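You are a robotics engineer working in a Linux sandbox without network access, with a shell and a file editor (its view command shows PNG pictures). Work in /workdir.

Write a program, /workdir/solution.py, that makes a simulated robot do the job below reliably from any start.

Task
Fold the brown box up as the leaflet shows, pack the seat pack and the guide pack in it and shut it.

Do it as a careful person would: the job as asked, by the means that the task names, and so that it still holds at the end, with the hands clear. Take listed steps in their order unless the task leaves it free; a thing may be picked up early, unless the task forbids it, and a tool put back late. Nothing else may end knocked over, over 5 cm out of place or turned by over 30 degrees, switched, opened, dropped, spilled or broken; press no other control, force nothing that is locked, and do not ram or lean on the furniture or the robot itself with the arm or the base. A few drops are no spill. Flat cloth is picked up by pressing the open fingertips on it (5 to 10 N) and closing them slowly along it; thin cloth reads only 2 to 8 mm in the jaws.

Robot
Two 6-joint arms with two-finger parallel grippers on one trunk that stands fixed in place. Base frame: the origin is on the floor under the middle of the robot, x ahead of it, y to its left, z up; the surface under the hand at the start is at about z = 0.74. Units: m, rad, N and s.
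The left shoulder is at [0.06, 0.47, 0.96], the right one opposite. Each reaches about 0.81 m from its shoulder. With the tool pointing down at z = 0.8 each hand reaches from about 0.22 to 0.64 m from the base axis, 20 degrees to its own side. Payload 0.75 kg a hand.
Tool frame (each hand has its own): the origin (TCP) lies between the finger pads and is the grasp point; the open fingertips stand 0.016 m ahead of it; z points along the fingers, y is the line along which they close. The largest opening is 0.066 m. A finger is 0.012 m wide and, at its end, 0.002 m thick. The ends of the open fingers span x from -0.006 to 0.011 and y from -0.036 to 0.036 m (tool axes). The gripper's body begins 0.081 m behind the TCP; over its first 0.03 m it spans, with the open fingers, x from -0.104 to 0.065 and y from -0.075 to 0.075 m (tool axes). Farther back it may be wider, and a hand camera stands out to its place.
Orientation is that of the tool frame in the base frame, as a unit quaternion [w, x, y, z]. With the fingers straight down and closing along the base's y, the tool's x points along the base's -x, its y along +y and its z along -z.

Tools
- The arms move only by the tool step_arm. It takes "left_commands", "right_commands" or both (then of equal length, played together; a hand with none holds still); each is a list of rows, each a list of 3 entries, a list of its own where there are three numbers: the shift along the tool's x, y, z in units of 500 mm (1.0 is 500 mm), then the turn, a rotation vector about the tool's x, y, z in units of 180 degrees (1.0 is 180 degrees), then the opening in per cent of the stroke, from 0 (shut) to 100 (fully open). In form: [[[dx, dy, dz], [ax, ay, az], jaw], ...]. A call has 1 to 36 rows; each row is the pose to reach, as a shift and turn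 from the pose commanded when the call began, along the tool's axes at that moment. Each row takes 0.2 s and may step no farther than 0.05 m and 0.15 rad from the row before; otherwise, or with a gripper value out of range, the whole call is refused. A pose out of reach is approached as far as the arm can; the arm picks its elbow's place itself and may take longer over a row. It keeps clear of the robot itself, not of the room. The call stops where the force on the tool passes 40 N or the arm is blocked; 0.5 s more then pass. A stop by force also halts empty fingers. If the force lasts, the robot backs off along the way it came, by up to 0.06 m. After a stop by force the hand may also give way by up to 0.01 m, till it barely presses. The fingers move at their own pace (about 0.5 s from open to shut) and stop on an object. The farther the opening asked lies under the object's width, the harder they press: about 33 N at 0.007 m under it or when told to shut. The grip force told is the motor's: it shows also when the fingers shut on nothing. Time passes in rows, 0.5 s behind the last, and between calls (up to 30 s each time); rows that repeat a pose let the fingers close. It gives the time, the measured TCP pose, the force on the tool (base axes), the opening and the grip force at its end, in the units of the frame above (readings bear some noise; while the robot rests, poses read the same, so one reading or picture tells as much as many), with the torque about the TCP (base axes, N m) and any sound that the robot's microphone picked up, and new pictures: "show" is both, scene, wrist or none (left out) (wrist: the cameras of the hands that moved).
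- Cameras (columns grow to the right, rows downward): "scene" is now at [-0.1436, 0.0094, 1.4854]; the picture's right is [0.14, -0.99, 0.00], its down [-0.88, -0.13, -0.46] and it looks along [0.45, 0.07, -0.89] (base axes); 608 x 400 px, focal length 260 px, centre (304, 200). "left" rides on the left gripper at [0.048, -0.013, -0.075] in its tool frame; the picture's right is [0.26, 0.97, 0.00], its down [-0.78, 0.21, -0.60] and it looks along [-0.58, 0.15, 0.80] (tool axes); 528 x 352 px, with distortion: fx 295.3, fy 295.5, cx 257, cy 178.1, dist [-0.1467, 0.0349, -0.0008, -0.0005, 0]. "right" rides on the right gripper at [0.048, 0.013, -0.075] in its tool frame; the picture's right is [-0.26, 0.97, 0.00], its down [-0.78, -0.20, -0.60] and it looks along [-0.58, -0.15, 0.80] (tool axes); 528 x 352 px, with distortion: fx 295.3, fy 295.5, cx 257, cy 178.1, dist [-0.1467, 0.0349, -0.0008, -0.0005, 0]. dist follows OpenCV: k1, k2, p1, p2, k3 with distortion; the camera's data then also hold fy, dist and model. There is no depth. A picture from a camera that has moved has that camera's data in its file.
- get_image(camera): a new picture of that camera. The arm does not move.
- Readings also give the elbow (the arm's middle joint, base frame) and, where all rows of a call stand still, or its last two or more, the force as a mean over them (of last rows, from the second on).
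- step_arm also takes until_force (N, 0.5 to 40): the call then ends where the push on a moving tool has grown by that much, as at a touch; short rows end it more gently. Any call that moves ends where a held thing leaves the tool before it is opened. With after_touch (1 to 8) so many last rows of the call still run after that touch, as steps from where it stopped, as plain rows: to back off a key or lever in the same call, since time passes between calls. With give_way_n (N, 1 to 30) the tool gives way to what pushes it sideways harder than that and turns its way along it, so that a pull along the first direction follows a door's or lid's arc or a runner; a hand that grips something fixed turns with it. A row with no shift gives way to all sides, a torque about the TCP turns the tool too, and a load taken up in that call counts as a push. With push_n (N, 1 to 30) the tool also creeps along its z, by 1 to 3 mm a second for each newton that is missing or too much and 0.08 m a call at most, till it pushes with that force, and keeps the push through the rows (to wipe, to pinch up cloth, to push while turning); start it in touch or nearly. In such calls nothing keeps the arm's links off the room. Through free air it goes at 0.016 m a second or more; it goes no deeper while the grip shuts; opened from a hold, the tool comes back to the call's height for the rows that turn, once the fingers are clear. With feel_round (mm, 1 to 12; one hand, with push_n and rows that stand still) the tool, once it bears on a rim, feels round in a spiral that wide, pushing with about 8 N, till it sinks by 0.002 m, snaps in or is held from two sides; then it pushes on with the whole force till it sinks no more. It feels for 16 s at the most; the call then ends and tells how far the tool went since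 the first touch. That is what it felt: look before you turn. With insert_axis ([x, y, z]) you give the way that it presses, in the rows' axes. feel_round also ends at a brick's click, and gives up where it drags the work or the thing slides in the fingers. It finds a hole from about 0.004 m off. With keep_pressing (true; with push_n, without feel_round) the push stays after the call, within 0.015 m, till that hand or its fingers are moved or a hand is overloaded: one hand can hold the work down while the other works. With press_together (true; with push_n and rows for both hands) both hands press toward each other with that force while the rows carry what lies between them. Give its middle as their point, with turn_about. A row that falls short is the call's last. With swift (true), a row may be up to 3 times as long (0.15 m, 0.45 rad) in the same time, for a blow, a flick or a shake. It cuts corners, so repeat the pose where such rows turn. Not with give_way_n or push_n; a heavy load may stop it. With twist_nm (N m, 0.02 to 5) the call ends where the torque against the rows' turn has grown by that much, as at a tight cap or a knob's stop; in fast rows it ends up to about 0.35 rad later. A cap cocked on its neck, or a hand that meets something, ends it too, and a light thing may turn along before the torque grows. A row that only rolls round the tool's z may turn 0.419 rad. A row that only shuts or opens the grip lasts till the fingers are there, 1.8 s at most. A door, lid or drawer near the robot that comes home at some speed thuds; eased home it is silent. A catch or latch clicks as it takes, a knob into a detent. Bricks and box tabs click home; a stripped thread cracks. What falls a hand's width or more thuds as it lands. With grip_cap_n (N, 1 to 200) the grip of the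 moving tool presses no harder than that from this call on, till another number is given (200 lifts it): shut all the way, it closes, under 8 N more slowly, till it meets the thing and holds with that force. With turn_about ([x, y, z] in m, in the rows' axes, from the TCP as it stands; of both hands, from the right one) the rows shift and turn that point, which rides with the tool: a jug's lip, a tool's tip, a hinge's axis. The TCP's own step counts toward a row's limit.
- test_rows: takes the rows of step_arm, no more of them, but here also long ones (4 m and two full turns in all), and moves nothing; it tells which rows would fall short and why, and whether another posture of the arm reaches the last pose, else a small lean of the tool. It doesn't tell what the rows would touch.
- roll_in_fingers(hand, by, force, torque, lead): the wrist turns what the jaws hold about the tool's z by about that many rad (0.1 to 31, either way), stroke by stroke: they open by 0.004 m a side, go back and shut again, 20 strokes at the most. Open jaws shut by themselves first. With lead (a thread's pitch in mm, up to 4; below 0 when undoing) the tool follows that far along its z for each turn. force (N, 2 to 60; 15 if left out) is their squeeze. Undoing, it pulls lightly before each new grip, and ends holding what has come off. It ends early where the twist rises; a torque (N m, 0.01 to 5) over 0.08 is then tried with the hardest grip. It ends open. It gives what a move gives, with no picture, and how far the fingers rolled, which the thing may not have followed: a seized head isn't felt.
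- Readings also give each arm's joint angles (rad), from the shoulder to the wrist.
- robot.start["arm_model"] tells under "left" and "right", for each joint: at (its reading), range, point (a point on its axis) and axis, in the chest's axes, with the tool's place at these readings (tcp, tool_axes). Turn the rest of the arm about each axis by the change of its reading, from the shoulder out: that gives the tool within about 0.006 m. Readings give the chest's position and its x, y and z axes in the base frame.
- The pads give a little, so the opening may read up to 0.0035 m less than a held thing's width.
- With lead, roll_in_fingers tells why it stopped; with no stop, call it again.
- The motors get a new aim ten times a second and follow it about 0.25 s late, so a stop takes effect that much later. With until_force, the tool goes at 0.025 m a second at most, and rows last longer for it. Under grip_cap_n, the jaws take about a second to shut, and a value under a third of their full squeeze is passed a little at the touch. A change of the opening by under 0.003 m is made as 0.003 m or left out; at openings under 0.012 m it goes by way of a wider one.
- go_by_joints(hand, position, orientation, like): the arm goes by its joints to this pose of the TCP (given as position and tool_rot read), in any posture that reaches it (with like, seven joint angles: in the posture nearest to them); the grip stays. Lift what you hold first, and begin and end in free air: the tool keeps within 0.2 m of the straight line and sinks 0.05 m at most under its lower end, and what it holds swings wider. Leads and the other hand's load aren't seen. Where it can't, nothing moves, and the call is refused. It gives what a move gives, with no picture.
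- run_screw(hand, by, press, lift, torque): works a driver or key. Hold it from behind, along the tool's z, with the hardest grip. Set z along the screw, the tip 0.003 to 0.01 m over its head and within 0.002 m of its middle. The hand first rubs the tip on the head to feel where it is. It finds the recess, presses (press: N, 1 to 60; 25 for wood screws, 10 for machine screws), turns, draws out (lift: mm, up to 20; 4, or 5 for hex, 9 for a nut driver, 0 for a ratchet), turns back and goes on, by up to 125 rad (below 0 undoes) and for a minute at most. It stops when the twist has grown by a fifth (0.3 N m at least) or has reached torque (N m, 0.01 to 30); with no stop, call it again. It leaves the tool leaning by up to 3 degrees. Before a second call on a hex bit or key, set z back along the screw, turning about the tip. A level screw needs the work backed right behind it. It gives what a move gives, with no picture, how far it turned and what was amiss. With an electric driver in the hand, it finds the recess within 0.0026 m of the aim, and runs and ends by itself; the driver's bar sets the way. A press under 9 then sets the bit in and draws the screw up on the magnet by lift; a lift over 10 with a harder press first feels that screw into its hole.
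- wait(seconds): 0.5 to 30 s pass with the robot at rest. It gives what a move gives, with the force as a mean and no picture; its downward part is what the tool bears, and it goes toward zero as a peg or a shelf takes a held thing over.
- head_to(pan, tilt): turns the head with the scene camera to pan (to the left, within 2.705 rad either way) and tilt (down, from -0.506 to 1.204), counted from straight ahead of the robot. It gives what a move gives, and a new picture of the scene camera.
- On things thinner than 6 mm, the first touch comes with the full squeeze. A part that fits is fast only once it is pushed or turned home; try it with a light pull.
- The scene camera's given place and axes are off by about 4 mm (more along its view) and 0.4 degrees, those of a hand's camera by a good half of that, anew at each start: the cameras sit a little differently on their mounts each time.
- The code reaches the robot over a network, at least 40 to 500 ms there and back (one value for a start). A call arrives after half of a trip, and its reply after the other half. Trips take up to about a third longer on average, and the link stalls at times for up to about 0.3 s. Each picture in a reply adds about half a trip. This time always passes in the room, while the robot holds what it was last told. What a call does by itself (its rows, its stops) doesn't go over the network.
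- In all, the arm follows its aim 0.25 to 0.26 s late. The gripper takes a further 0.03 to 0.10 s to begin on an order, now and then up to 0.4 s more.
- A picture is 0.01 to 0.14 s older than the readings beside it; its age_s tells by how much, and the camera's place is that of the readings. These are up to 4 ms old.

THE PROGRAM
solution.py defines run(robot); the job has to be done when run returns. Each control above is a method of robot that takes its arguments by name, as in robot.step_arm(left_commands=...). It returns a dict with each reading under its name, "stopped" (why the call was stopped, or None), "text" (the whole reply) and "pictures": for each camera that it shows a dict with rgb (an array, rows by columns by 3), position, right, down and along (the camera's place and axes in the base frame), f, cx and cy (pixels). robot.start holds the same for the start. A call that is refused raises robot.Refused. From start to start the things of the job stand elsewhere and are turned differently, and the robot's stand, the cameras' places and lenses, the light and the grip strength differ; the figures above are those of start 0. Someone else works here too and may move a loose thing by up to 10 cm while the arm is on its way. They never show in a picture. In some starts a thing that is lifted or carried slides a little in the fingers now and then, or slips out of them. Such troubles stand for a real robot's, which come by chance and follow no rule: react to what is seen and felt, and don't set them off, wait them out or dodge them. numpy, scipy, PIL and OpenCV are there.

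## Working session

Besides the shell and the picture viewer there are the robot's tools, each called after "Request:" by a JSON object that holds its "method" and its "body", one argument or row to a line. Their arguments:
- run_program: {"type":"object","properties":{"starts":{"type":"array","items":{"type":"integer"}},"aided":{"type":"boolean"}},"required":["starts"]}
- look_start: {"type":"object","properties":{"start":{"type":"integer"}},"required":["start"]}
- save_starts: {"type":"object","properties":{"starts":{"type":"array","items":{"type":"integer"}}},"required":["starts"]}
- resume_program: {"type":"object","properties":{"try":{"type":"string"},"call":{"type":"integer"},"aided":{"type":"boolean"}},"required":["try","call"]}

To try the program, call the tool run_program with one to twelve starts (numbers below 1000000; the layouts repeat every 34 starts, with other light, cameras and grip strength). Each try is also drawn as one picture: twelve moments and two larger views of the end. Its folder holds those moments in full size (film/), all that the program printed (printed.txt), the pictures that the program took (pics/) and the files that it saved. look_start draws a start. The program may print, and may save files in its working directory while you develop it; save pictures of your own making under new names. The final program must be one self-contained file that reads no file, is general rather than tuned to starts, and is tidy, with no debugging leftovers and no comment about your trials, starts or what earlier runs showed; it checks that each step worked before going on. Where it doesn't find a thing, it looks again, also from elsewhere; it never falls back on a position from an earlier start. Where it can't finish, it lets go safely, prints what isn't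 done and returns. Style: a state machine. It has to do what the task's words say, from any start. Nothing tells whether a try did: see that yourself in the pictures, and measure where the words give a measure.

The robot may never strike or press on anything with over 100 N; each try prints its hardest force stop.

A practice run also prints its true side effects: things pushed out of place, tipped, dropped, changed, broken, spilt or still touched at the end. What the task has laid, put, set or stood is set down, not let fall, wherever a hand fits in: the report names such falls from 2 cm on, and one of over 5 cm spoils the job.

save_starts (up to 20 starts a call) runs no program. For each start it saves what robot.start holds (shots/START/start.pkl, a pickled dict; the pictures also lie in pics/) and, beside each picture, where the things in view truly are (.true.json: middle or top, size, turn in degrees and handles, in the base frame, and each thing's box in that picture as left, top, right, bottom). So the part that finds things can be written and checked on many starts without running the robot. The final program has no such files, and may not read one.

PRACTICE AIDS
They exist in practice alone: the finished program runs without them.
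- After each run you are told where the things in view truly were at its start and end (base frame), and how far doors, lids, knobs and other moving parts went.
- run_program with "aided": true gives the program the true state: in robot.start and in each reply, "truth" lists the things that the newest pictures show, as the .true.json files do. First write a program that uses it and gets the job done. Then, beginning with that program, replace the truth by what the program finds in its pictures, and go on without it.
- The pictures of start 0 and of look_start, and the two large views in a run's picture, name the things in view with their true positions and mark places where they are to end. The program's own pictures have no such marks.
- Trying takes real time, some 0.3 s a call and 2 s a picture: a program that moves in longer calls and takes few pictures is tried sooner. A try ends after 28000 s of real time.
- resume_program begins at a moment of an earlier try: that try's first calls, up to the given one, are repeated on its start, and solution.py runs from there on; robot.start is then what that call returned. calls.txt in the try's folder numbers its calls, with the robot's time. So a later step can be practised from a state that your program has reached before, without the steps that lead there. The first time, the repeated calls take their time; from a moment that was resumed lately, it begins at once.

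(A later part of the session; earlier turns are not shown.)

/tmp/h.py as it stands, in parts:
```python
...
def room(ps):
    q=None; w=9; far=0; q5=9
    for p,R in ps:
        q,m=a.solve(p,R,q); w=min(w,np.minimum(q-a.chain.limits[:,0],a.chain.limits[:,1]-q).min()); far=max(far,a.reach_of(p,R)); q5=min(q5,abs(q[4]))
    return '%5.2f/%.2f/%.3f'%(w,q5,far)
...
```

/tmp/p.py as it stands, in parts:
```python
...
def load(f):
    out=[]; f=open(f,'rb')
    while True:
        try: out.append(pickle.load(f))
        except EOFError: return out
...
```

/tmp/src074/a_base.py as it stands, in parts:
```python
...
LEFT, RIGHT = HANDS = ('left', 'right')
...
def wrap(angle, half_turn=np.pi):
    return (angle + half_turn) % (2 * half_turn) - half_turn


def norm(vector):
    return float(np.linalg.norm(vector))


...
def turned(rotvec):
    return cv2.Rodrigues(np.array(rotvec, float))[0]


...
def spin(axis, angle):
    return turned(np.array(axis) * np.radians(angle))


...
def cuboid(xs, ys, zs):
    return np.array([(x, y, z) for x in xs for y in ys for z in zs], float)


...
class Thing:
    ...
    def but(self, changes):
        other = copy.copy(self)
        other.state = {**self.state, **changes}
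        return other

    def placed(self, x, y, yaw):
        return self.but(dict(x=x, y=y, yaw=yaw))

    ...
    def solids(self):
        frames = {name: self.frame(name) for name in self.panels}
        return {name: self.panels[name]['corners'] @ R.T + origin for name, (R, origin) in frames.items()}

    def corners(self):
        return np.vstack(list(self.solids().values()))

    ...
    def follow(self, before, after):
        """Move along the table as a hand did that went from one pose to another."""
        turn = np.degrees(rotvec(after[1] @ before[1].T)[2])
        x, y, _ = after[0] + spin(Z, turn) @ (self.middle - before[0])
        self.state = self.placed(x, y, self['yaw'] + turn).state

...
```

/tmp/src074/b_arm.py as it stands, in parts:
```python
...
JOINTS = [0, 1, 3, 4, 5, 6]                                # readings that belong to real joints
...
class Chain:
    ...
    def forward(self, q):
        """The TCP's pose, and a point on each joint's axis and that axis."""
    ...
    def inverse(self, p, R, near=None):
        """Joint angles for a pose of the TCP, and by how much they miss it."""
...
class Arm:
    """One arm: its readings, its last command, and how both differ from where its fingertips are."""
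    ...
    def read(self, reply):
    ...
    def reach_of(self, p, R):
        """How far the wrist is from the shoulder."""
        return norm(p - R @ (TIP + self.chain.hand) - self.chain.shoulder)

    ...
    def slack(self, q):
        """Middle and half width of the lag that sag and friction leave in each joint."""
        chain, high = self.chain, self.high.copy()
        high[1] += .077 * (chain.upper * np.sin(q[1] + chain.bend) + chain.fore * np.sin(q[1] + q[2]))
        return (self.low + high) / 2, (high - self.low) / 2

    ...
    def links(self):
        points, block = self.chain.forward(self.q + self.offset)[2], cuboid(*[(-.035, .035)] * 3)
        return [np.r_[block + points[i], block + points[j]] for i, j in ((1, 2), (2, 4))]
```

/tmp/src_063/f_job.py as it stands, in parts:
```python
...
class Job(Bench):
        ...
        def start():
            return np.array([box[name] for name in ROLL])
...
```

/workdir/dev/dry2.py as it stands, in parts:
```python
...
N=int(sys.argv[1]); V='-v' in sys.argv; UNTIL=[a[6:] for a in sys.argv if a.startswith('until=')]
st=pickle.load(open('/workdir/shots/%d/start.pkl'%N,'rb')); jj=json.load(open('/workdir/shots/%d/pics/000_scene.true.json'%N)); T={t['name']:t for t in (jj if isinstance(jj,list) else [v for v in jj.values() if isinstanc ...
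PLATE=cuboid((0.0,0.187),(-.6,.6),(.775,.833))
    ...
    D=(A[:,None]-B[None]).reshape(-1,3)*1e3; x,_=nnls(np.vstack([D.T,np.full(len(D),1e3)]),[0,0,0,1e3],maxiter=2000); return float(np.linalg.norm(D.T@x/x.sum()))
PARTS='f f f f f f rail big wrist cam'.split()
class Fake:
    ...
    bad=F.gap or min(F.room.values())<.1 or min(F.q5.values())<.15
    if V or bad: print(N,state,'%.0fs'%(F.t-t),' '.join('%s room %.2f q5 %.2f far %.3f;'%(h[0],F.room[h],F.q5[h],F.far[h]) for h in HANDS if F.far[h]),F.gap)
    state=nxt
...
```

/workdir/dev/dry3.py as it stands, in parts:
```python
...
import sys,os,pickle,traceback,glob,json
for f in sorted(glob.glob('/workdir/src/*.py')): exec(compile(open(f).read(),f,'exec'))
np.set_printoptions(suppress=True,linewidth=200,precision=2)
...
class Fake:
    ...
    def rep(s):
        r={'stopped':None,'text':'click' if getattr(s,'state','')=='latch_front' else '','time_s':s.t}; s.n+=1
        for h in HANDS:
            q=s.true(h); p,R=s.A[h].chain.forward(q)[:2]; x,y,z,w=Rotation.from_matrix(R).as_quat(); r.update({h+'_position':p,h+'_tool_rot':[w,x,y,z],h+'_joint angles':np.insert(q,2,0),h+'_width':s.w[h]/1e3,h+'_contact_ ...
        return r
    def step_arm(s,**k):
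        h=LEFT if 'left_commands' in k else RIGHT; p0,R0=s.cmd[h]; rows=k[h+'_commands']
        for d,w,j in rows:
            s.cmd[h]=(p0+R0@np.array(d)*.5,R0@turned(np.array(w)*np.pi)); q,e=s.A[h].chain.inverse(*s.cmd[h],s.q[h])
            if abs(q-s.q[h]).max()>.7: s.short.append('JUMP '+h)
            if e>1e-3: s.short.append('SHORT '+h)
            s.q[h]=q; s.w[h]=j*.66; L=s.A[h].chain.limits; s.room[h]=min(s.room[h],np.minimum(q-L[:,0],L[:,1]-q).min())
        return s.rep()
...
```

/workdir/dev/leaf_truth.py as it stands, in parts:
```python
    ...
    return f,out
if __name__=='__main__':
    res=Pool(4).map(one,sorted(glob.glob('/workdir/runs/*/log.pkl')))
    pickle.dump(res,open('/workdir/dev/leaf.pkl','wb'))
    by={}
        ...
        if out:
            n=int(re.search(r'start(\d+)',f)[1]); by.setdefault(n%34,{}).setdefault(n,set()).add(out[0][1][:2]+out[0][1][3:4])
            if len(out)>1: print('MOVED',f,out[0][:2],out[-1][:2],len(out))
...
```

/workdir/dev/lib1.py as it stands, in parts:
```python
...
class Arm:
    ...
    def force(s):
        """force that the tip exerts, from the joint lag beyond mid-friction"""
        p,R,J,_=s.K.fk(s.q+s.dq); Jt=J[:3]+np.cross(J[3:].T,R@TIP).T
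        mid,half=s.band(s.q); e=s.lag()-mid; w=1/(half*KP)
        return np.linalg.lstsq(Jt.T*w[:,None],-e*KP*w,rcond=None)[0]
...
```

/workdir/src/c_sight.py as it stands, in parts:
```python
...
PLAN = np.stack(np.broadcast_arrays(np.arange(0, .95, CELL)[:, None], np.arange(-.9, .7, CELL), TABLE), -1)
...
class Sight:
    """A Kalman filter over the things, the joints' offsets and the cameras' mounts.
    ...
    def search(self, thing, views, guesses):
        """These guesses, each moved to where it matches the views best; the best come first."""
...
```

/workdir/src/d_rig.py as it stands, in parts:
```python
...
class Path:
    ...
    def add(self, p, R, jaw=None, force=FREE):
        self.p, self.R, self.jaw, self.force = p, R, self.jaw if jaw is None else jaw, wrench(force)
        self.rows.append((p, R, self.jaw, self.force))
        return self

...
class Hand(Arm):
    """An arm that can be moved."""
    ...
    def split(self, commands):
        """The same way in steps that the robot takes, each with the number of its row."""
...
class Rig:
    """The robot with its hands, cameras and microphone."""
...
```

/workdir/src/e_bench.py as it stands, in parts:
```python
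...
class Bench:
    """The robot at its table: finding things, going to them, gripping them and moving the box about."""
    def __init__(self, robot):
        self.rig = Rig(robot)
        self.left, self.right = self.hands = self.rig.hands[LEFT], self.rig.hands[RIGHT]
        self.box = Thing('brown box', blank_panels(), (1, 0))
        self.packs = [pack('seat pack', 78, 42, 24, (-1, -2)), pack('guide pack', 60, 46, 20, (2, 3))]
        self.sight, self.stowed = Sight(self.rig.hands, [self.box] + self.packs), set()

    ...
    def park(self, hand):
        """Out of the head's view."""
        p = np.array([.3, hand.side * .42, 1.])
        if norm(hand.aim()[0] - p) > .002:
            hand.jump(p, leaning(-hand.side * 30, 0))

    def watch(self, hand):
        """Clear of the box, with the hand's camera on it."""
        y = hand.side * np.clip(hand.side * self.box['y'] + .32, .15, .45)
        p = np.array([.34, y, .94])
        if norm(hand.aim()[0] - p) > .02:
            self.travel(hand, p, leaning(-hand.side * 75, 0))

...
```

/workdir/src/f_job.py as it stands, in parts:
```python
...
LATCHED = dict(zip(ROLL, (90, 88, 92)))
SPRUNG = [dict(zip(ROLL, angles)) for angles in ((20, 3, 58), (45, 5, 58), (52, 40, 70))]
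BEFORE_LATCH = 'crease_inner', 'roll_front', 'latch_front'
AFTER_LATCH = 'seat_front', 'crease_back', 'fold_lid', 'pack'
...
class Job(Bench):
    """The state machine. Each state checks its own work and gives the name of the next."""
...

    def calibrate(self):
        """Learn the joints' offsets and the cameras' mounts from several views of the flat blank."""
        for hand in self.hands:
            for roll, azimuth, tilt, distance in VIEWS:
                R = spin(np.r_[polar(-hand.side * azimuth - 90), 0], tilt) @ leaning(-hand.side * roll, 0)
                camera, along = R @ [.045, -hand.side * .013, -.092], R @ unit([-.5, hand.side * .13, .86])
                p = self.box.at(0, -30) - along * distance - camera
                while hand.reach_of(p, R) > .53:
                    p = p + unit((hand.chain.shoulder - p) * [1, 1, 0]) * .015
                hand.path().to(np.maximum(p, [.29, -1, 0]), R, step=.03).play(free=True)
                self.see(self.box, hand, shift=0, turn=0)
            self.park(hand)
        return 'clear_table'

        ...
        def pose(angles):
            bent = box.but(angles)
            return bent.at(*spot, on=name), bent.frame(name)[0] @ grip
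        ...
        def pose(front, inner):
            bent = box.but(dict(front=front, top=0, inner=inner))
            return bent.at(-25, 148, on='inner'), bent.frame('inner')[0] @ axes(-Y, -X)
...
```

```bash
cd /workdir && cat > dev/dry4.py <<'E'
"""dry4.py START... : kinematic dry run with the leaflet's clearance per call site"""
import sys,os,pickle,traceback,glob,json
for f in sorted(glob.glob('/workdir/src/*.py')): exec(compile(open(f).read(),f,'exec'))
from scipy.optimize import nnls
np.set_printoptions(suppress=True,linewidth=200,precision=2)
STIFFNESS=STIFFNESS*1e6
LEAF={}
for f,out in pickle.load(open('/workdir/dev/leaf.pkl','rb')):
    if out: LEAF.setdefault(int(re.search(r'start(\d+)',f)[1])%34,out[0][1])
V='-v' in sys.argv; OPT=dict(a.split('=') for a in sys.argv if '=' in a); LIM=float(OPT.get('lim',40))
def wedge(x,y,yaw):
    return np.array([(a,n,z) for a in(-.21,.21) for n,z in((-.0965,.74),(-.0965,.745),(.065,1.005),(.0965,1.005),(.0965,.74))])@spin(Z,yaw).T+[x,y,0]
PLATE=cuboid((0.0,0.187),(-.6,.6),(.775,.833))
def dist(A,B):
    D=(A[:,None]-B[None]).reshape(-1,3)*1e3; x,_=nnls(np.vstack([D.T,np.full(len(D),1e3)]),[0,0,0,1e3],maxiter=2000); return float(np.linalg.norm(D.T@x/x.sum()))
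PARTS='f f f f f f rail big wrist cam'.split()
def who():
    f=sys._getframe(2); out=[]
    while f:
        n=f.f_code.co_name
        if f.f_code.co_filename.endswith(('e_bench.py','f_job.py')) and n[0]!='<': out.append(n+(':'+f.f_locals['name'] if n in('crease','pinch') and 'name' in f.f_locals else ''))
        f=f.f_back
    return '.'.join(out[::-1])
class Fake:
    class Refused(Exception): pass
    def __init__(s,st):
        s.start=st; s.A={h:Arm(st,h) for h in HANDS}; s.q={h:s.A[h].q for h in HANDS}; s.cmd={h:s.A[h].command for h in HANDS}; s.w={h:66. for h in HANDS}; s.t=0; s.reset(); s.free=None; s.n=0; s.leaf={}; s.ride=None
    def reset(s): s.gap={}; s.room={h:9 for h in HANDS}; s.q5={h:9 for h in HANDS}; s.far={h:0 for h in HANDS}
    def true(s,h): return s.q[h]+s.A[h].slack(s.q[h])[0]
    def rep(s):
        r={'stopped':None,'text':'click' if getattr(s,'state','')=='latch_front' else '','time_s':s.t}; s.n+=1
        for h in HANDS:
            q=s.true(h); p,R=s.A[h].chain.forward(q)[:2]; x,y,z,w=Rotation.from_matrix(R).as_quat(); r.update({h+'_position':p,h+'_tool_rot':[w,x,y,z],h+'_joint angles':np.insert(q,2,0),h+'_width':s.w[h]/1e3,h+'_contact_force':[0,0,19]})
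        return r
    def check(s,h):
        H={}
        for k in HANDS: a=s.A[k]; a.q=s.true(k)-(0 if not J.rig.hands[k].force.any() else s.true(k)-J.rig.hands[k].goal if k!=h else 0); a.width=s.w[k]; H[k]=list(zip(PARTS,a.solids()))
        a=s.A[h]; L=a.chain.limits; s.room[h]=min(s.room[h],np.minimum(a.q-L[:,0],L[:,1]-a.q).min()); s.q5[h]=min(s.q5[h],abs(a.q[4])); s.far[h]=max(s.far[h],a.reach_of(*a.pose()))
        def note(k,d):
            if d<s.gap.get(k,(12,))[0]: s.gap[k]=(round(d),s.n)
        o=RIGHT if h==LEFT else LEFT
        box=J.box.but({})
        if s.ride: box.follow(s.ride,a.pose())
        site=who()
        for k,A in H[h]+list(zip(('upper','fore'),a.links()))+([('card',S) for S in box.solids().values()] if s.ride else []):
            l=(A-s.LO)@s.LR
            gap=max(np.maximum(l.min(0)-[.21,.0965,.265],[-.21,-.0965,0]-l.max(0)).max(), ((l-[0,-.0965,.005])@[0,-.85,.528]).min())
            if gap*1e3<LIM:
                d=dist(A,s.W)
                if d<.5: d=gap*1e3
                key=site+'/'+('card' if k=='card' else h[0])
                if d<s.leaf.get(key,(LIM,))[0]: s.leaf[key]=(round(d),k)
        if 'self' not in OPT: return
        for k,A in H[h]:
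            if k!='f': note(h[0]+'.'+k+'/table',(A[:,2].min()-.74)*1e3)
            for n,B in [('plate',PLATE)]+[(o[0]+'.'+x,y) for x,y in H[o]]+(list(J.box.solids().items())+[(p.name,p.corners()) for p in J.packs] if s.free else []):
                if (np.maximum(A.min(0)-B.max(0),B.min(0)-A.max(0))<.012).all(): note(h[0]+'.'+k+'/'+n,dist(A,B))
    def step_arm(s,**k):
        h=LEFT if 'left_commands' in k else RIGHT; assert len([x for x in k if 'commands' in x])==1; p0,R0=s.cmd[h]; rows=k[h+'_commands']; assert len(rows)<=36
        for d,w,j in rows:
            s.cmd[h]=(p0+R0@np.array(d)*.5,R0@turned(np.array(w)*np.pi)); q,e=s.A[h].chain.inverse(*s.cmd[h],s.q[h])
            if abs(q-s.q[h]).max()>.6: s.gap['JUMP '+h]=((q-s.q[h]).round(1),s.n)
            if e>1e-3: s.gap['SHORT '+h]=(e,s.n)
            s.q[h]=q; s.w[h]=j*.66; s.check(h)
        s.t+=len(rows)*.2+.7; return s.rep()
    def go_by_joints(s,hand,position,orientation,like=None):
        w,x,y,z=orientation; s.cmd[hand]=(np.array(position),Rotation.from_quat([x,y,z,w]).as_matrix()); q0=s.q[hand]; q1=s.A[hand].chain.inverse(*s.cmd[hand],np.array(like)[JOINTS])[0]
        for k in np.linspace(0,1,8)[1:]: s.q[hand]=q0+(q1-q0)*k; s.check(hand)
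        s.t+=3; return s.rep()
    def wait(s,seconds): s.t+=seconds; return s.rep()
def see(self,thing,*hands,creases=(),**k):
    sh=thing.shapes; thing.shapes=[{}]; n=list(sh[0])
    if n and n[0][:4]=='side': thing.state[n[0]]=min(85,thing[n[0]]+29)
    elif F.state=='shut': thing.state.update(sh[0])
    else: thing.state.update(sh[-1])
Sight.fit=lambda *a:True; Sight.touch=lambda *a:None
def find(self,thing):
    t=T[thing.name]; thing.state=thing.placed(*t['centre'][:2],wrap(t['yaw']-(0 if thing.name=='leaflet' else 180),180)).state; self.sight.known.add(thing)
Bench.see=see; Bench.find=find; Bench.check_grip=lambda *a:None; Rig.look=lambda *a:None; Sight.clearance=lambda *a:-np.linalg.norm(PLAN-[.44,-.46,.74],axis=2)
_t=Hand.travel
def trav(h,*a,**k):
    F.free=True
    try: _t(h,*a,**k)
    finally: F.free=None
Hand.travel=trav
def riding(f):
    def g(self,hand,*a,**k):
        F.ride=hand.pose()
        try: return f(self,hand,*a,**k)
        finally: F.ride=None
    return g
Bench.drag=riding(Bench.drag); Bench.steer=riding(Bench.steer)
def go(N,leaf=None,change=None):
    global F,J,T
    st=pickle.load(open('/workdir/shots/%d/start.pkl'%N,'rb')); jj=json.load(open('/workdir/shots/%d/pics/000_scene.true.json'%N)); T={t['name']:t for t in (jj if isinstance(jj,list) else [v for v in jj.values() if isinstance(v,list)][0])}
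    x,y,_,yaw,_=leaf or LEAF[N]; T['leaflet']=dict(centre=[x,y,.873],yaw=yaw)
    if change: change(T)
    F=Fake(st); F.W=wedge(x,y,yaw); F.LO=np.array([x,y,.74]); F.LR=spin(Z,yaw); J=Job(F)
    state='look'; J.pending='calibrate'; out=[]
    while state!='done' and state!=OPT.get('until'):
        F.state=state; F.reset(); t=F.t
        try: nxt=getattr(J,state)()
        except Exception: out.append(' '.join([str(N),state,''.join(traceback.format_exc().splitlines(True)[-11:])])); break
        bad=F.gap or min(F.room.values())<.1 or min(F.q5.values())<.15
        if V or bad and 'self' in OPT: out.append(' '.join(map(str,(N,state,'%.0fs'%(F.t-t),' '.join('%s room %.2f q5 %.2f far %.3f;'%(h[0],F.room[h],F.q5[h],F.far[h]) for h in HANDS if F.far[h]),F.gap))))
        state=nxt
    b=T['brown box']; out.append('%d box %s %.0f leaf %s: '%(N,b['centre'][:2],wrap(b['yaw']-180,180),(x,y,yaw))+'; '.join('%s %d %s'%(k,*v) for k,v in F.leaf.items()))
    return '\n'.join(out)
if __name__=='__main__':
    from multiprocessing import Pool
    for r in Pool(2).imap(go,[int(a) for a in sys.argv[1:] if a.isdigit()] or range(34)): print(r,flush=True)
E
sleep 20; time python3 dev/dry4.py lim=30
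```

```text
0 box [0.401, -0.208] -45 leaf (0.712, -0.148, -84.0): 
1 box [0.374, -0.203] -20 leaf (0.69, -0.135, -105.0): raise_sides.slide.drag/card 29 card; fold_ears.slide.drag/card 29 card
2 box [0.449, -0.182] 43 leaf (0.745, -0.137, -74.0): raise_sides.slide.drag/card 0 card
3 box [0.443, -0.014] -4 leaf (0.736, -0.153, -100.0): 
4 box [0.433, -0.099] -1 leaf (0.682, 0.006, -80.0): 
5 box [0.421, -0.208] 15 leaf (0.747, -0.167, -90.0): 
6 box [0.425, -0.033] 30 leaf (0.751, -0.127, -84.0): raise_sides.slide.drag/card 27 card
7 box [0.513, -0.122] 11 leaf (0.774, -0.152, -74.0): raise_sides.slide.drag/card 20 card
8 box [0.382, -0.108] 14 leaf (0.726, -0.2, -85.0): 
9 box [0.434, -0.109] -28 leaf (0.711, -0.221, -86.0): raise_sides.slide.drag/card 13 card
10 box [0.471, -0.151] 17 leaf (0.8, -0.092, -80.0): 
11 box [0.423, -0.222] -14 leaf (0.772, -0.08, -77.0): 
12 box [0.529, -0.181] -178 leaf (0.844, -0.119, -104.0): 
13 box [0.391, -0.258] 4 leaf (0.675, -0.272, -88.0): 
14 box [0.477, -0.164] -6 leaf (0.781, -0.217, -102.0): 
15 box [0.431, -0.014] -25 leaf (0.756, -0.134, -71.0): raise_sides.slide.drag/card 13 card
16 box [0.436, -0.062] -2 leaf (0.733, -0.116, -108.0): 
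17 box [0.388, 0.015] -5 leaf (0.701, -0.083, -109.0): raise_sides.slide.drag/card 27 card
18 box [0.376, 0.014] 34 leaf (0.688, -0.081, -80.0): raise_sides.slide.drag/card 2 card
19 box [0.368, -0.125] -29 leaf (0.713, -0.161, -80.0): 
20 box [0.342, -0.165] -165 leaf (0.656, -0.081, -82.0): turn_blank.slide.drag/card -3 card; raise_sides.slide.drag/card 23 card; raise_sides.pinch:side+/r 26 f
21 box [0.505, -0.169] -13 leaf (0.81, -0.22, -90.0): 
22 box [0.398, -0.152] 31 leaf (0.726, -0.249, -90.0): raise_sides.slide.drag/card 8 card
23 box [0.433, -0.032] -14 leaf (0.705, -0.159, -107.0): 
24 box [0.408, -0.241] -18 leaf (0.708, -0.282, -93.0): 
25 box [0.364, -0.237] -127 leaf (0.673, -0.086, -98.0): turn_blank.slide.drag/card -3 card; raise_sides.slide.drag/card -3 card; raise_sides.pinch:side+/r 27 f
26 box [0.509, -0.175] 6 leaf (0.779, -0.116, -80.0): 
27 box [0.478, -0.174] -140 leaf (0.757, -0.232, -83.0): turn_blank.slide.drag/card -3 card
28 box [0.375, -0.112] -5 leaf (0.682, -0.12, -97.0): 
29 box [0.492, -0.076] 3 leaf (0.779, -0.13, -102.0): 
30 box [0.351, -0.226] 1 leaf (0.636, -0.17, -103.0): raise_sides.slide.drag/card -3 card; raise_sides.pinch:side+.approach.travel/r 17 f; raise_sides.pinch:side+/r 5 f; fold_ears.slide.drag/card -3 card; fold_ears.crease:back ear+.grip.approach.travel/r 26 rail; fold_ears.crease:back ear+.grip/r 11 rail; fold_ears.crease:back ear+/r 14 rail; fold_ears.crease:back ear+.release/r 21 big; crease_front.slide.drag/card -3 card; fold_lid.crease:wing+.grip/r -23 big; fold_lid.crease:wing+/r -15 big
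31 box [0.401, -0.123] -4 leaf (0.683, -0.168, -104.0): fold_lid.crease:wing+.grip/r 15 big; fold_lid.crease:wing+/r 22 big
32 box [0.475, -0.171] -15 leaf (0.718, -0.058, -93.0): raise_sides.slide.drag/card 3 card
33 box [0.445, -0.096] 23 leaf (0.73, -0.133, -80.0): raise_sides.slide.drag/card 22 card
real	2m0.941s
user	3m56.887s
sys	0m0.331s
```

```bash
cd /workdir && cat > dev/scan.py <<'E'
"""scan.py STAGE: margins of one stage over places"""
import sys,itertools
STAGE=sys.argv[1]; GRID=eval(sys.argv[2]); sys.argv=['x','self=1','lim=80']
src=open('/workdir/dev/dry4.py').read().split("if __name__")[0]; exec(src)
UP={'side+':85,'side-':85}; EARS={e+' ear'+s:86 for e in('front','back') for s in '+-'}
LEAVES=[(.636,-.17,-103),(.64,-.22,-75)]
def one(place):
    global F,J
    res=[]
    for i,(x,y,yaw) in enumerate(LEAVES):
        if i: OPT.pop('self',None)
        else: OPT['self']=1
        st=pickle.load(open('/workdir/shots/30/start.pkl','rb')); F=Fake(st); F.W=wedge(x,y,yaw); F.LO=np.array([x,y,.74]); F.LR=spin(Z,yaw); J=Job(F); F.state=STAGE
        for p,xx in zip(J.packs,(.33,.43)): p.state=p.placed(xx,.27,90).state
        b=J.box; b.state=b.placed(*place).state; Bench.slide=lambda *a:None
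        steer=Bench.steer
        try:
            for h in J.hands: J.park(h); J.watch(h)
            if STAGE=='sides': f=J.raise_sides
            if STAGE=='ears': b.state.update(UP); f=J.fold_ears
            if STAGE[:4] in('wing','flap'):
                b.state.update({**UP,**EARS,**LATCHED,'back':33,'lid':0,'wing+':86,'wing-':86,'flap':80}); b.state[STAGE]=0
                if STAGE!='flap': b.state['flap']=0; J.check_crease=lambda *a:(J.watch(J.right),b.state.update({'flap':80,'wing-':86}))
                if STAGE=='wing+': b.state['wing-']=0
                J.steer=lambda hand,_:steer(J,hand,place); f=J.fold_lid
            F.reset(); F.leaf={}; f()
        except Trouble as t: return '%s %s'%(place,t)
        card=min(dist(S,F.W) for S in b.placed(*place).solids().values())
        m=min(F.leaf.items(),key=lambda kv:kv[1][0],default=('',(80,'')))
        if not i: head='%s '%(place,)+' '.join('%s room %.2f q5 %.2f far %.3f'%(h[0],F.room[h],F.q5[h],F.far[h]) for h in HANDS if F.far[h])+' %s'%{k:v[0] for k,v in F.gap.items()}
        res.append('hand %d %s card %.0f'%(*m[1],card))
    return head+' | '+' | '.join(res)
from multiprocessing import Pool
for r in Pool(2).imap(one,list(itertools.product(*GRID))): print(r,flush=True)
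E
time python3 dev/scan.py wing+ "[(.385,.365,.345),(-.09,-.05),(-10,-18,-26)]"
```

```text
(0.385, -0.09, -10) l room 0.38 q5 0.61 far 0.512 r room 0.45 q5 0.50 far 0.504 {'l.f/top': 9, 'l.f/inner': 8} | hand -30 big card 79 | hand 10 card card 14
(0.385, -0.09, -18) l room 0.40 q5 0.51 far 0.504 r room 0.58 q5 0.49 far 0.473 {'l.f/top': 10, 'l.f/inner': 9} | hand 20 big card 77 | hand 4 card card 7
(0.385, -0.09, -26) l room 0.42 q5 0.43 far 0.498 r room 0.69 q5 0.44 far 0.442 {'l.f/top': 11, 'l.f/inner': 9} | hand 60 big card 69 | hand 3 card card 6
(0.385, -0.05, -10) l room 0.48 q5 0.61 far 0.476 r room 0.49 q5 0.53 far 0.514 {'l.f/top': 9, 'l.f/inner': 8} | hand -33 big card 88 | hand 18 card card 21
(0.385, -0.05, -18) l room 0.50 q5 0.51 far 0.468 r room 0.60 q5 0.49 far 0.483 {'l.f/top': 10, 'l.f/inner': 9} | hand 10 big card 86 | hand 14 card card 16
(0.385, -0.05, -26) l room 0.51 q5 0.43 far 0.464 r room 0.71 q5 0.41 far 0.454 {'l.f/top': 11, 'l.f/inner': 10} | hand 54 big card 78 | hand 8 card card 10
(0.365, -0.09, -10) l room 0.40 q5 0.63 far 0.505 r room 0.49 q5 0.48 far 0.480 {'l.f/top': 9, 'l.f/inner': 8} | hand -9 big card 98 | hand 30 card card 34
(0.365, -0.09, -18) l room 0.43 q5 0.53 far 0.495 r room 0.61 q5 0.46 far 0.450 {'l.f/top': 10, 'l.f/inner': 8} | hand 42 big card 96 | hand 23 card card 27
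(0.365, -0.09, -26) l room 0.44 q5 0.44 far 0.489 r room 0.67 q5 0.41 far 0.421 {'l.f/top': 11, 'l.f/inner': 9} | hand 80  card 89 | hand 22 card card 25
(0.365, -0.05, -10) l room 0.50 q5 0.63 far 0.468 r room 0.53 q5 0.51 far 0.497 {'l.f/top': 9, 'l.f/inner': 8} | hand -18 big card 107 | hand 38 card card 41
(0.365, -0.05, -18) l room 0.52 q5 0.53 far 0.459 r room 0.64 q5 0.47 far 0.466 {'l.f/top': 10, 'l.f/inner': 9} | hand 27 big card 105 | hand 33 card card 35
(0.365, -0.05, -26) l room 0.54 q5 0.44 far 0.454 r room 0.70 q5 0.38 far 0.437 {'l.f/top': 11, 'l.f/inner': 10} | hand 70 big card 98 | hand 26 card card 28
(0.345, -0.09, -10) l room 0.42 q5 0.65 far 0.498 r room 0.51 q5 0.47 far 0.463 {'l.f/top': 9, 'l.f/inner': 7} | hand 16 big card 118 | hand 50 card card 54
(0.345, -0.09, -18) l room 0.45 q5 0.54 far 0.488 r room 0.62 q5 0.45 far 0.432 {'l.f/top': 10, 'l.f/inner': 8} | hand 59 big card 116 | hand 43 card card 47
(0.345, -0.09, -26) l room 0.47 q5 0.45 far 0.481 r room 0.60 q5 0.39 far 0.402 {'l.f/top': 11, 'l.f/inner': 9} | hand 80  card 108 | hand 40 card card 45
(0.345, -0.05, -10) l room 0.52 q5 0.65 far 0.461 r room 0.57 q5 0.50 far 0.480 {'l.f/top': 9, 'l.f/inner': 8} | hand 7 big card 127 | hand 57 card card 60
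(0.345, -0.05, -18) l room 0.54 q5 0.54 far 0.451 r room 0.68 q5 0.44 far 0.449 {'l.f/top': 10, 'l.f/inner': 9} | hand 44 big card 125 | hand 52 card card 54
(0.345, -0.05, -26) l room 0.56 q5 0.45 far 0.445 r room 0.64 q5 0.36 far 0.421 {'l.f/top': 11, 'l.f/inner': 9} | hand 80  card 117 | hand 44 card card 46
real	0m15.385s
user	0m29.399s
sys	0m0.193s
```

```bash
cd /workdir && time python3 dev/scan.py sides "[(.4,.385,.37),(-.12,-.08),(0,-6,-12)]"; python3 dev/scan.py ears "[(.39,.375,.36),(-.19,-.15),(0,-6,-12)]"
```

```text
(0.4, -0.12, 0) r room 0.22 q5 0.54 far 0.561 {'r.f/side+': 10} | hand 5 f card 0 | hand -16 f card 8
(0.4, -0.12, -6) r room 0.26 q5 0.61 far 0.553 {'r.f/side+': 10} | hand 6 f card 7 | hand -11 f card 0
(0.4, -0.12, -12) r room 0.29 q5 0.68 far 0.544 {'r.f/side+': 11} | hand 8 f card 29 | hand -5 f card 0
(0.4, -0.08, 0) r room 0.11 q5 0.62 far 0.585 {'r.f/side+': 8} | hand 13 f card 0 | hand -26 f card 9
(0.4, -0.08, -6) r room 0.15 q5 0.69 far 0.577 {'r.f/side+': 9} | hand 13 f card 15 | hand -21 f card 5
(0.4, -0.08, -12) r room 0.20 q5 0.76 far 0.567 {'r.f/side+': 9} | hand 16 f card 38 | hand -14 f card 0
(0.385, -0.12, 0) r room 0.27 q5 0.54 far 0.549 {'r.f/side+': 10} | hand 19 f card 0 | hand -4 f card 23
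(0.385, -0.12, -6) r room 0.30 q5 0.61 far 0.541 {'r.f/side+': 11} | hand 19 f card 22 | hand 2 f card 14
(0.385, -0.12, -12) r room 0.33 q5 0.67 far 0.532 {'r.f/side+': 11} | hand 22 f card 44 | hand 8 f card 3
(0.385, -0.08, 0) r room 0.17 q5 0.62 far 0.574 {'r.f/side+': 9} | hand 26 f card 8 | hand -13 f card 24
(0.385, -0.08, -6) r room 0.21 q5 0.69 far 0.565 {'r.f/side+': 10} | hand 27 f card 30 | hand -8 f card 20
(0.385, -0.08, -12) r room 0.24 q5 0.76 far 0.556 {'r.f/side+': 10} | hand 29 f card 53 | hand -2 f card 14
(0.37, -0.12, 0) r room 0.31 q5 0.54 far 0.537 {'r.f/side+': 11, 'r.rail/plate': 9} | hand 32 f card 14 | hand 10 f card 38
(0.37, -0.12, -6) r room 0.34 q5 0.61 far 0.529 {'r.f/side+': 11, 'r.rail/plate': 6} | hand 33 f card 37 | hand 14 f card 29
(0.37, -0.12, -12) r room 0.37 q5 0.67 far 0.520 {'r.f/side+': 12, 'r.rail/plate': 5} | hand 35 f card 59 | hand 20 f card 18
(0.37, -0.08, 0) r room 0.22 q5 0.62 far 0.563 {'r.f/side+': 10, 'r.rail/plate': 9} | hand 39 f card 23 | hand 0 f card 39
(0.37, -0.08, -6) r room 0.25 q5 0.69 far 0.554 {'r.f/side+': 10, 'r.rail/plate': 6} | hand 40 f card 44 | hand 5 f card 34
(0.37, -0.08, -12) r room 0.29 q5 0.75 far 0.545 {'r.f/side+': 11, 'r.rail/plate': 4} | hand 42 f card 67 | hand 11 f card 28
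(0.39, -0.19, 0) l room 0.33 q5 0.54 far 0.503 r room 0.18 q5 0.48 far 0.583 {'r.big/l.rail': 3, 'r.big/l.cam': 12} | hand 13 rail card 0 | hand 6 rail card 25
(0.39, -0.19, -6) l room 0.27 q5 0.67 far 0.524 r room 0.18 q5 0.49 far 0.583 {'r.big/l.rail': 2} | hand 21 rail card 13 | hand 0 rail card 10
(0.39, -0.19, -12) l room 0.18 q5 0.82 far 0.548 r room 0.19 q5 0.51 far 0.582 {'r.big/l.rail': 2} | hand 28 big card 32 | hand -4 rail card 0
(0.39, -0.15, 0) the right hand cannot reach [ 0.48 -0.05  0.8 ]
(0.39, -0.15, -6) the right hand cannot reach [ 0.49 -0.06  0.8 ]
(0.39, -0.15, -12) the right hand cannot reach [ 0.5  -0.07  0.83]
(0.375, -0.19, 0) l room 0.35 q5 0.51 far 0.494 r room 0.24 q5 0.47 far 0.572 {'r.big/l.rail': 3} | hand 25 rail card 8 | hand 19 rail card 40
(0.375, -0.19, -6) l room 0.30 q5 0.64 far 0.514 r room 0.24 q5 0.48 far 0.572 {'r.big/l.rail': 3} | hand 34 rail card 27 | hand 13 rail card 25
(0.375, -0.19, -12) l room 0.22 q5 0.78 far 0.538 r room 0.25 q5 0.50 far 0.570 {'r.big/l.rail': 2} | hand 40 big card 47 | hand 9 rail card 10
(0.375, -0.15, 0) l room 0.43 q5 0.49 far 0.464 r room 0.08 q5 0.52 far 0.599 {'r.big/l.rail': 2} | hand 33 rail card 8 | hand 10 rail card 35
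(0.375, -0.15, -6) l room 0.38 q5 0.62 far 0.486 r room 0.09 q5 0.54 far 0.598 {'r.big/l.rail': 1} | hand 41 rail card 29 | hand 4 rail card 24
(0.375, -0.15, -12) l room 0.31 q5 0.74 far 0.510 r room 0.11 q5 0.56 far 0.595 {'r.big/l.rail': 1} | hand 47 big card 48 | hand 0 rail card 14
(0.36, -0.19, 0) l room 0.38 q5 0.48 far 0.484 r room 0.29 q5 0.45 far 0.561 {'r.big/l.rail': 3} | hand 38 rail card 23 | hand 32 rail card 55
(0.36, -0.19, -6) l room 0.32 q5 0.60 far 0.504 r room 0.29 q5 0.47 far 0.561 {'r.big/l.rail': 3} | hand 47 rail card 41 | hand 26 rail card 40
(0.36, -0.19, -12) l room 0.26 q5 0.74 far 0.527 r room 0.29 q5 0.49 far 0.559 {'r.big/l.rail': 2, 'r.f/plate': 8} | hand 52 big card 61 | hand 22 rail card 25
(0.36, -0.15, 0) l room 0.45 q5 0.46 far 0.459 r room 0.15 q5 0.51 far 0.589 {'r.big/l.rail': 2} | hand 45 rail card 23 | hand 23 rail card 50
(0.36, -0.15, -6) l room 0.40 q5 0.58 far 0.475 r room 0.16 q5 0.52 far 0.587 {'r.big/l.rail': 2} | hand 54 rail card 44 | hand 16 rail card 38
(0.36, -0.15, -12) l room 0.34 q5 0.71 far 0.499 r room 0.17 q5 0.55 far 0.585 {'r.big/l.rail': 1, 'r.f/plate': 8} | hand 60 big card 62 | hand 12 rail card 29
real	0m40.241s
user	1m18.568s
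sys	0m0.200s
```

```bash
cd /workdir && for r in runs/087_start1{36,37,44}; do awk '/crease_back t/,/## .* pack/' $r/out.txt | cut -c1-190 | grep -v "^  m.*approach\|watch" | tail -32; echo; done | head -70
```

```text
  m 293 tip_over.grip r[-85.1 -54.4 29.6] e[-1 -0 -3] F[0 -2 -2] w2.0 box[359 -43 0] top 94 tilt 4 
  m 294 crease_back.tip_over r[-85.6 -96.2 26.5] e[-2 -0 -1] F[-1 -8 4] w2.0 box[357 -94 -1] back 68 be+ 88 tilt 68 
  m 296 crease_back.tip_over r[-85.2 -54.1 33.4] e[-1 -0 1] F[-1 -1 8] w2.0 box[359 -35 0] back 34 tilt 15 
  m 297 tip_over.release r[-89.4 -32.2 76.1] e[-2 -0 -1] F[-1 -2 1] w23.0 box[356 -34 2] back 32 be+ 86 be- 84 
 v 301 crease_back.survey brown slr ok 0.93 moved[-6 9 2] err[5.9 1.9 0.9] top 88/94 inner 92/85 side+ 87/90 side- 85/90 fe+ 86/90 fe- 86/90 |  
## 301 fold_lid t 700 real 963  
 v 304 grip.approach brown sl ok 0.98 moved[1 0 -0] err[6.4 1.9 0.5] top 88/94 inner 92/85 side- 85/90 fe+ 86/90 fe- 86/90 |  
  m 305 clamp.grip l[-29.1 65.1 31.3] e[1 -3 7] F[3 -3 -5] w8.6 box[359 -38 2]  
  m 306 fold_lid.steer l[6.8 10.8 31.6] e[2 -4 7] F[1 -1 -9] w8.6 box[382 -97 -10]  
 v 309 grip.approach brown sr ok 0.98 moved[2 -4 0] err[6.2 3.1 0.7] top 88/93 inner 92/87 side- 85/90 fe+ 86/90 fe- 86/90 |  
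  m 310 crease.grip r[103.1 -199.4 72.5] e[0 -1 -3] F[-0 1 0] w2.0  
  m 311 fold_lid.crease r[57.5 -135.4 133.4] e[2 -2 -1] F[-2 -0 4] w2.0 back 58 flap -10 wing+ 145 
  m 313 fold_lid.crease r[79.5 -184.5 99.2] e[1 1 2] F[1 -1 6] w2.0 back 33 lid -2 flap -1 wing+ 86 
  m 314 crease.release r[80.6 -239.1 173.9] e[-1 1 -1] F[-2 -4 7] w20.9  
 v 318 fold_lid.check_crease brown slr ok 0.94 moved[1 -2 0] err[6.8 2.7 0.5] top 88/93 inner 92/87 side- 85/90 fe+ 86/90 fe- 86/90 | be- 87 
  m 319 fold_lid.steer l[-67.8 51.2 30.0] e[5 -0 6] F[-2 -1 -4] w8.6 box[377 -91 19]  
 v 322 grip.approach brown sr ok 0.83 moved[-0 -1 -1] err[7.2 1.8 0.4] top 88/93 inner 92/87 side- 85/90 fe+ 86/90 fe- 86/90 |  
  m 323 crease.grip r[-100.5 -198.9 75.3] e[3 -1 -1] F[0 0 1] w2.0 back 31 lid -0 
  m 324 fold_lid.crease r[-55.6 -168.1 112.9] e[-0 -1 -1] F[-0 -1 6] w2.0 back 43 flap -13 wing- 144 
  m 326 fold_lid.crease r[-76.6 -185.4 98.4] e[2 -1 -0] F[1 -0 2] w2.0 back 33 flap -1 wing- 86 
  m 327 crease.release r[-81.0 -238.2 175.7] e[0 0 -1] F[-2 -2 4] w20.9  
 v 331 fold_lid.check_crease brown slr ok 0.93 moved[1 -0 1] err[7.5 2.2 0.6] top 88/93 inner 92/87 side- 85/90 fe+ 85/90 fe- 86/90 |  
  m 332 fold_lid.steer l[-19.1 58.1 30.3] e[-3 -3 6] F[1 0 -6] w8.6 box[372 -113 -1]  
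 v 335 grip.approach brown sr ok 0.97 moved[1 1 0] err[7.8 2.3 1.0] top 88/93 inner 92/87 side- 85/90 fe+ 85/90 fe- 86/90 |  
  m 336 crease.grip r[0.9 -239.4 100.6] e[1 -1 -0] F[1 2 -1] w2.0 flap 0 
  m 337 fold_lid.crease r[0.5 -224.2 53.0] e[0 1 -1] F[-0 1 3] w2.0 back 15 flap 133 
  m 339 fold_lid.crease r[-0.4 -214.2 107.8] e[-0 1 -2] F[-1 -2 -3] w2.0 box[372 -111 -2] flap 79 
  m 340 crease.release r[-0.6 -197.4 154.9] e[-1 1 -1] F[-3 -1 6] w20.9  
 v 344 fold_lid.check_crease brown slr ok 0.96 moved[0 0 -1] err[8.0 0.4 0.5] top 88/93 inner 92/87 flap 84/79 side- 85/90 fe+ 85/90 fe- 86/90 |  
  m 345 fold_lid.steer l[-44.7 206.1 29.4] e[1 -4 7] F[0 0 -3] w8.6 box[368 27 1]  
  m 346 fold_lid.release l[-59.3 74.4 66.7] e[1 1 0] F[-4 2 6] w32.6 top 91 back 28 
## 346 pack t 833 real 1196  

  m 293 tip_over.grip r[-84.9 -55.8 26.3] e[-2 -2 -6] F[-1 -2 2] w1.8 box[370 -41 2]  tilt 2 
  m 294 crease_back.tip_over r[-86.2 -98.3 24.7] e[-3 -2 -3] F[4 1 -0] w1.8 box[370 -93 2] back 69 be+ 88 tilt 69 
  m 296 crease_back.tip_over r[-84.0 -53.6 30.5] e[-1 0 -2] F[-0 2 11] w1.8 box[371 -36 2] back 32 tilt 4 
  m 297 tip_over.release r[-85.8 -31.7 77.0] e[0 0 -0] F[-1 0 4] w22.8 back 31 
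 v 301 crease_back.survey brown slr ok 0.93 moved[-3 5 -0] err[-2.9 -0.1 0.1] fe+ 86/90 fe- 86/90 |  
## 301 fold_lid t 826 real 1060  
 v 304 grip.approach brown sl ok 0.94 moved[0 0 -0] err[-2.7 0.3 -0.1] fe+ 86/90 fe- 86/90 |  
  m 305 clamp.grip l[-27.6 66.5 30.5] e[2 -2 6] F[3 -3 -6] w8.5 box[374 -35 1]  
  m 306 fold_lid.steer l[2.1 17.4 30.6] e[3 -0 6] F[4 -5 -12] w8.5 box[392 -89 -9]  
 v 309 grip.approach brown sr ok 0.99 moved[3 -1 -0] err[-3.4 -0.1 -0.3] fe+ 86/90 fe- 86/90 |  
  m 310 crease.grip r[103.8 -199.8 71.6] e[1 -1 -2] F[0 1 0] w1.8  
  m 311 fold_lid.crease r[56.7 -137.4 132.5] e[1 -3 -2] F[-0 2 -1] w1.8 box[392 -90 -10] back 58 flap -11 wing+ 145 
  m 313 fold_lid.crease r[80.4 -185.7 97.5] e[2 1 1] F[-0 -2 8] w1.8 back 33 lid -2 flap -1 wing+ 86 
  m 314 crease.release r[83.4 -242.6 170.9] e[2 -0 -2] F[-2 -1 3] w20.8  
 v 318 fold_lid.check_crease brown slr ok 0.98 moved[1 -1 0] err[-3.0 0.2 -0.3] fe+ 86/90 fe- 86/90 |  
  m 319 fold_lid.steer l[-65.7 42.3 29.1] e[4 1 5] F[-1 -2 -6] w8.5 box[387 -89 20]  
 v 322 grip.approach brown sr ok 0.80 moved[1 -0 -0] err[-2.2 -0.6 -0.6] fe+ 86/90 fe- 86/90 |  
  m 323 crease.grip r[-100.2 -199.6 73.6] e[3 -2 -2] F[-1 -0 2] w1.8 back 30 
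  m 324 fold_lid.crease r[-56.1 -170.2 110.9] e[-1 -1 -1] F[-1 -1 6] w1.8 back 44 flap -14 wing- 144 
  m 326 fold_lid.crease r[-78.1 -186.5 97.7] e[1 -2 -0] F[2 0 0] w1.8 back 33 flap -1 wing- 86 
  m 327 crease.release r[-80.7 -240.4 176.5] e[1 0 1] F[-0 -2 3] w20.8  
 v 331 fold_lid.check_crease brown slr ok 0.83 moved[-0 -1 0] err[-2.1 -0.5 0.0] fe+ 86/90 fe- 86/90 |  
  m 332 fold_lid.steer l[-16.5 57.1 29.4] e[-1 -1 6] F[1 1 -5] w8.5 box[384 -110 0]  
 v 335 grip.approach brown sr ok 0.92 moved[1 1 1] err[-2.2 -0.6 0.1] fe+ 86/90 fe- 86/90 |  
  m 336 crease.grip r[0.6 -239.2 98.9] e[1 0 -1] F[-0 -0 1] w1.8 box[384 -108 0]  
  m 337 fold_lid.crease r[1.4 -228.1 48.7] e[1 -1 -2] F[-1 3 6] w1.8 back 14 flap 133 
  m 339 fold_lid.crease r[0.1 -215.4 108.6] e[0 1 -0] F[0 -2 -7] w1.8 lid 0 flap 78 
  m 340 crease.release r[1.5 -198.9 156.4] e[1 1 0] F[-2 1 5] w20.8 box[385 -106 -0] top 89 
 v 344 fold_lid.check_crease brown slr ok 0.93 moved[1 2 -0] err[-2.2 -1.2 -0.5] flap 81/77 fe+ 86/90 fe- 86/90 |  
  m 345 fold_lid.steer l[-44.6 199.4 29.3] e[3 -3 6] F[2 -1 -7] w8.5 box[376 26 2]  
  m 346 fold_lid.release l[-60.0 69.5 65.6] e[-0 -1 -1] F[-2 2 3] w32.5 top 87 inner 92 back 25 
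## 346 pack t 978 real 1292  

  m 313 tip_over.grip r[-83.4 -53.1 31.7] e[-0 1 -1] F[1 -1 -4] w2.0 top 94 tilt 3 
  m 314 crease_back.tip_over r[-84.2 -98.6 24.3] e[-1 -3 -3] F[2 -1 -2] w2.2 box[372 -109 1] back 75 be+ 88 be- 88 tilt 75 
  m 316 crease_back.tip_over r[-83.5 -54.0 35.6] e[-0 0 3] F[0 1 4] w2.0 box[371 -42 2] back 37 be+ 87 be- 87 tilt 22 
  m 317 tip_over.release r[-87.1 -32.3 75.9] e[-1 -0 -1] F[-0 2 6] w23.0 box[367 -41 5] be- 85 
```

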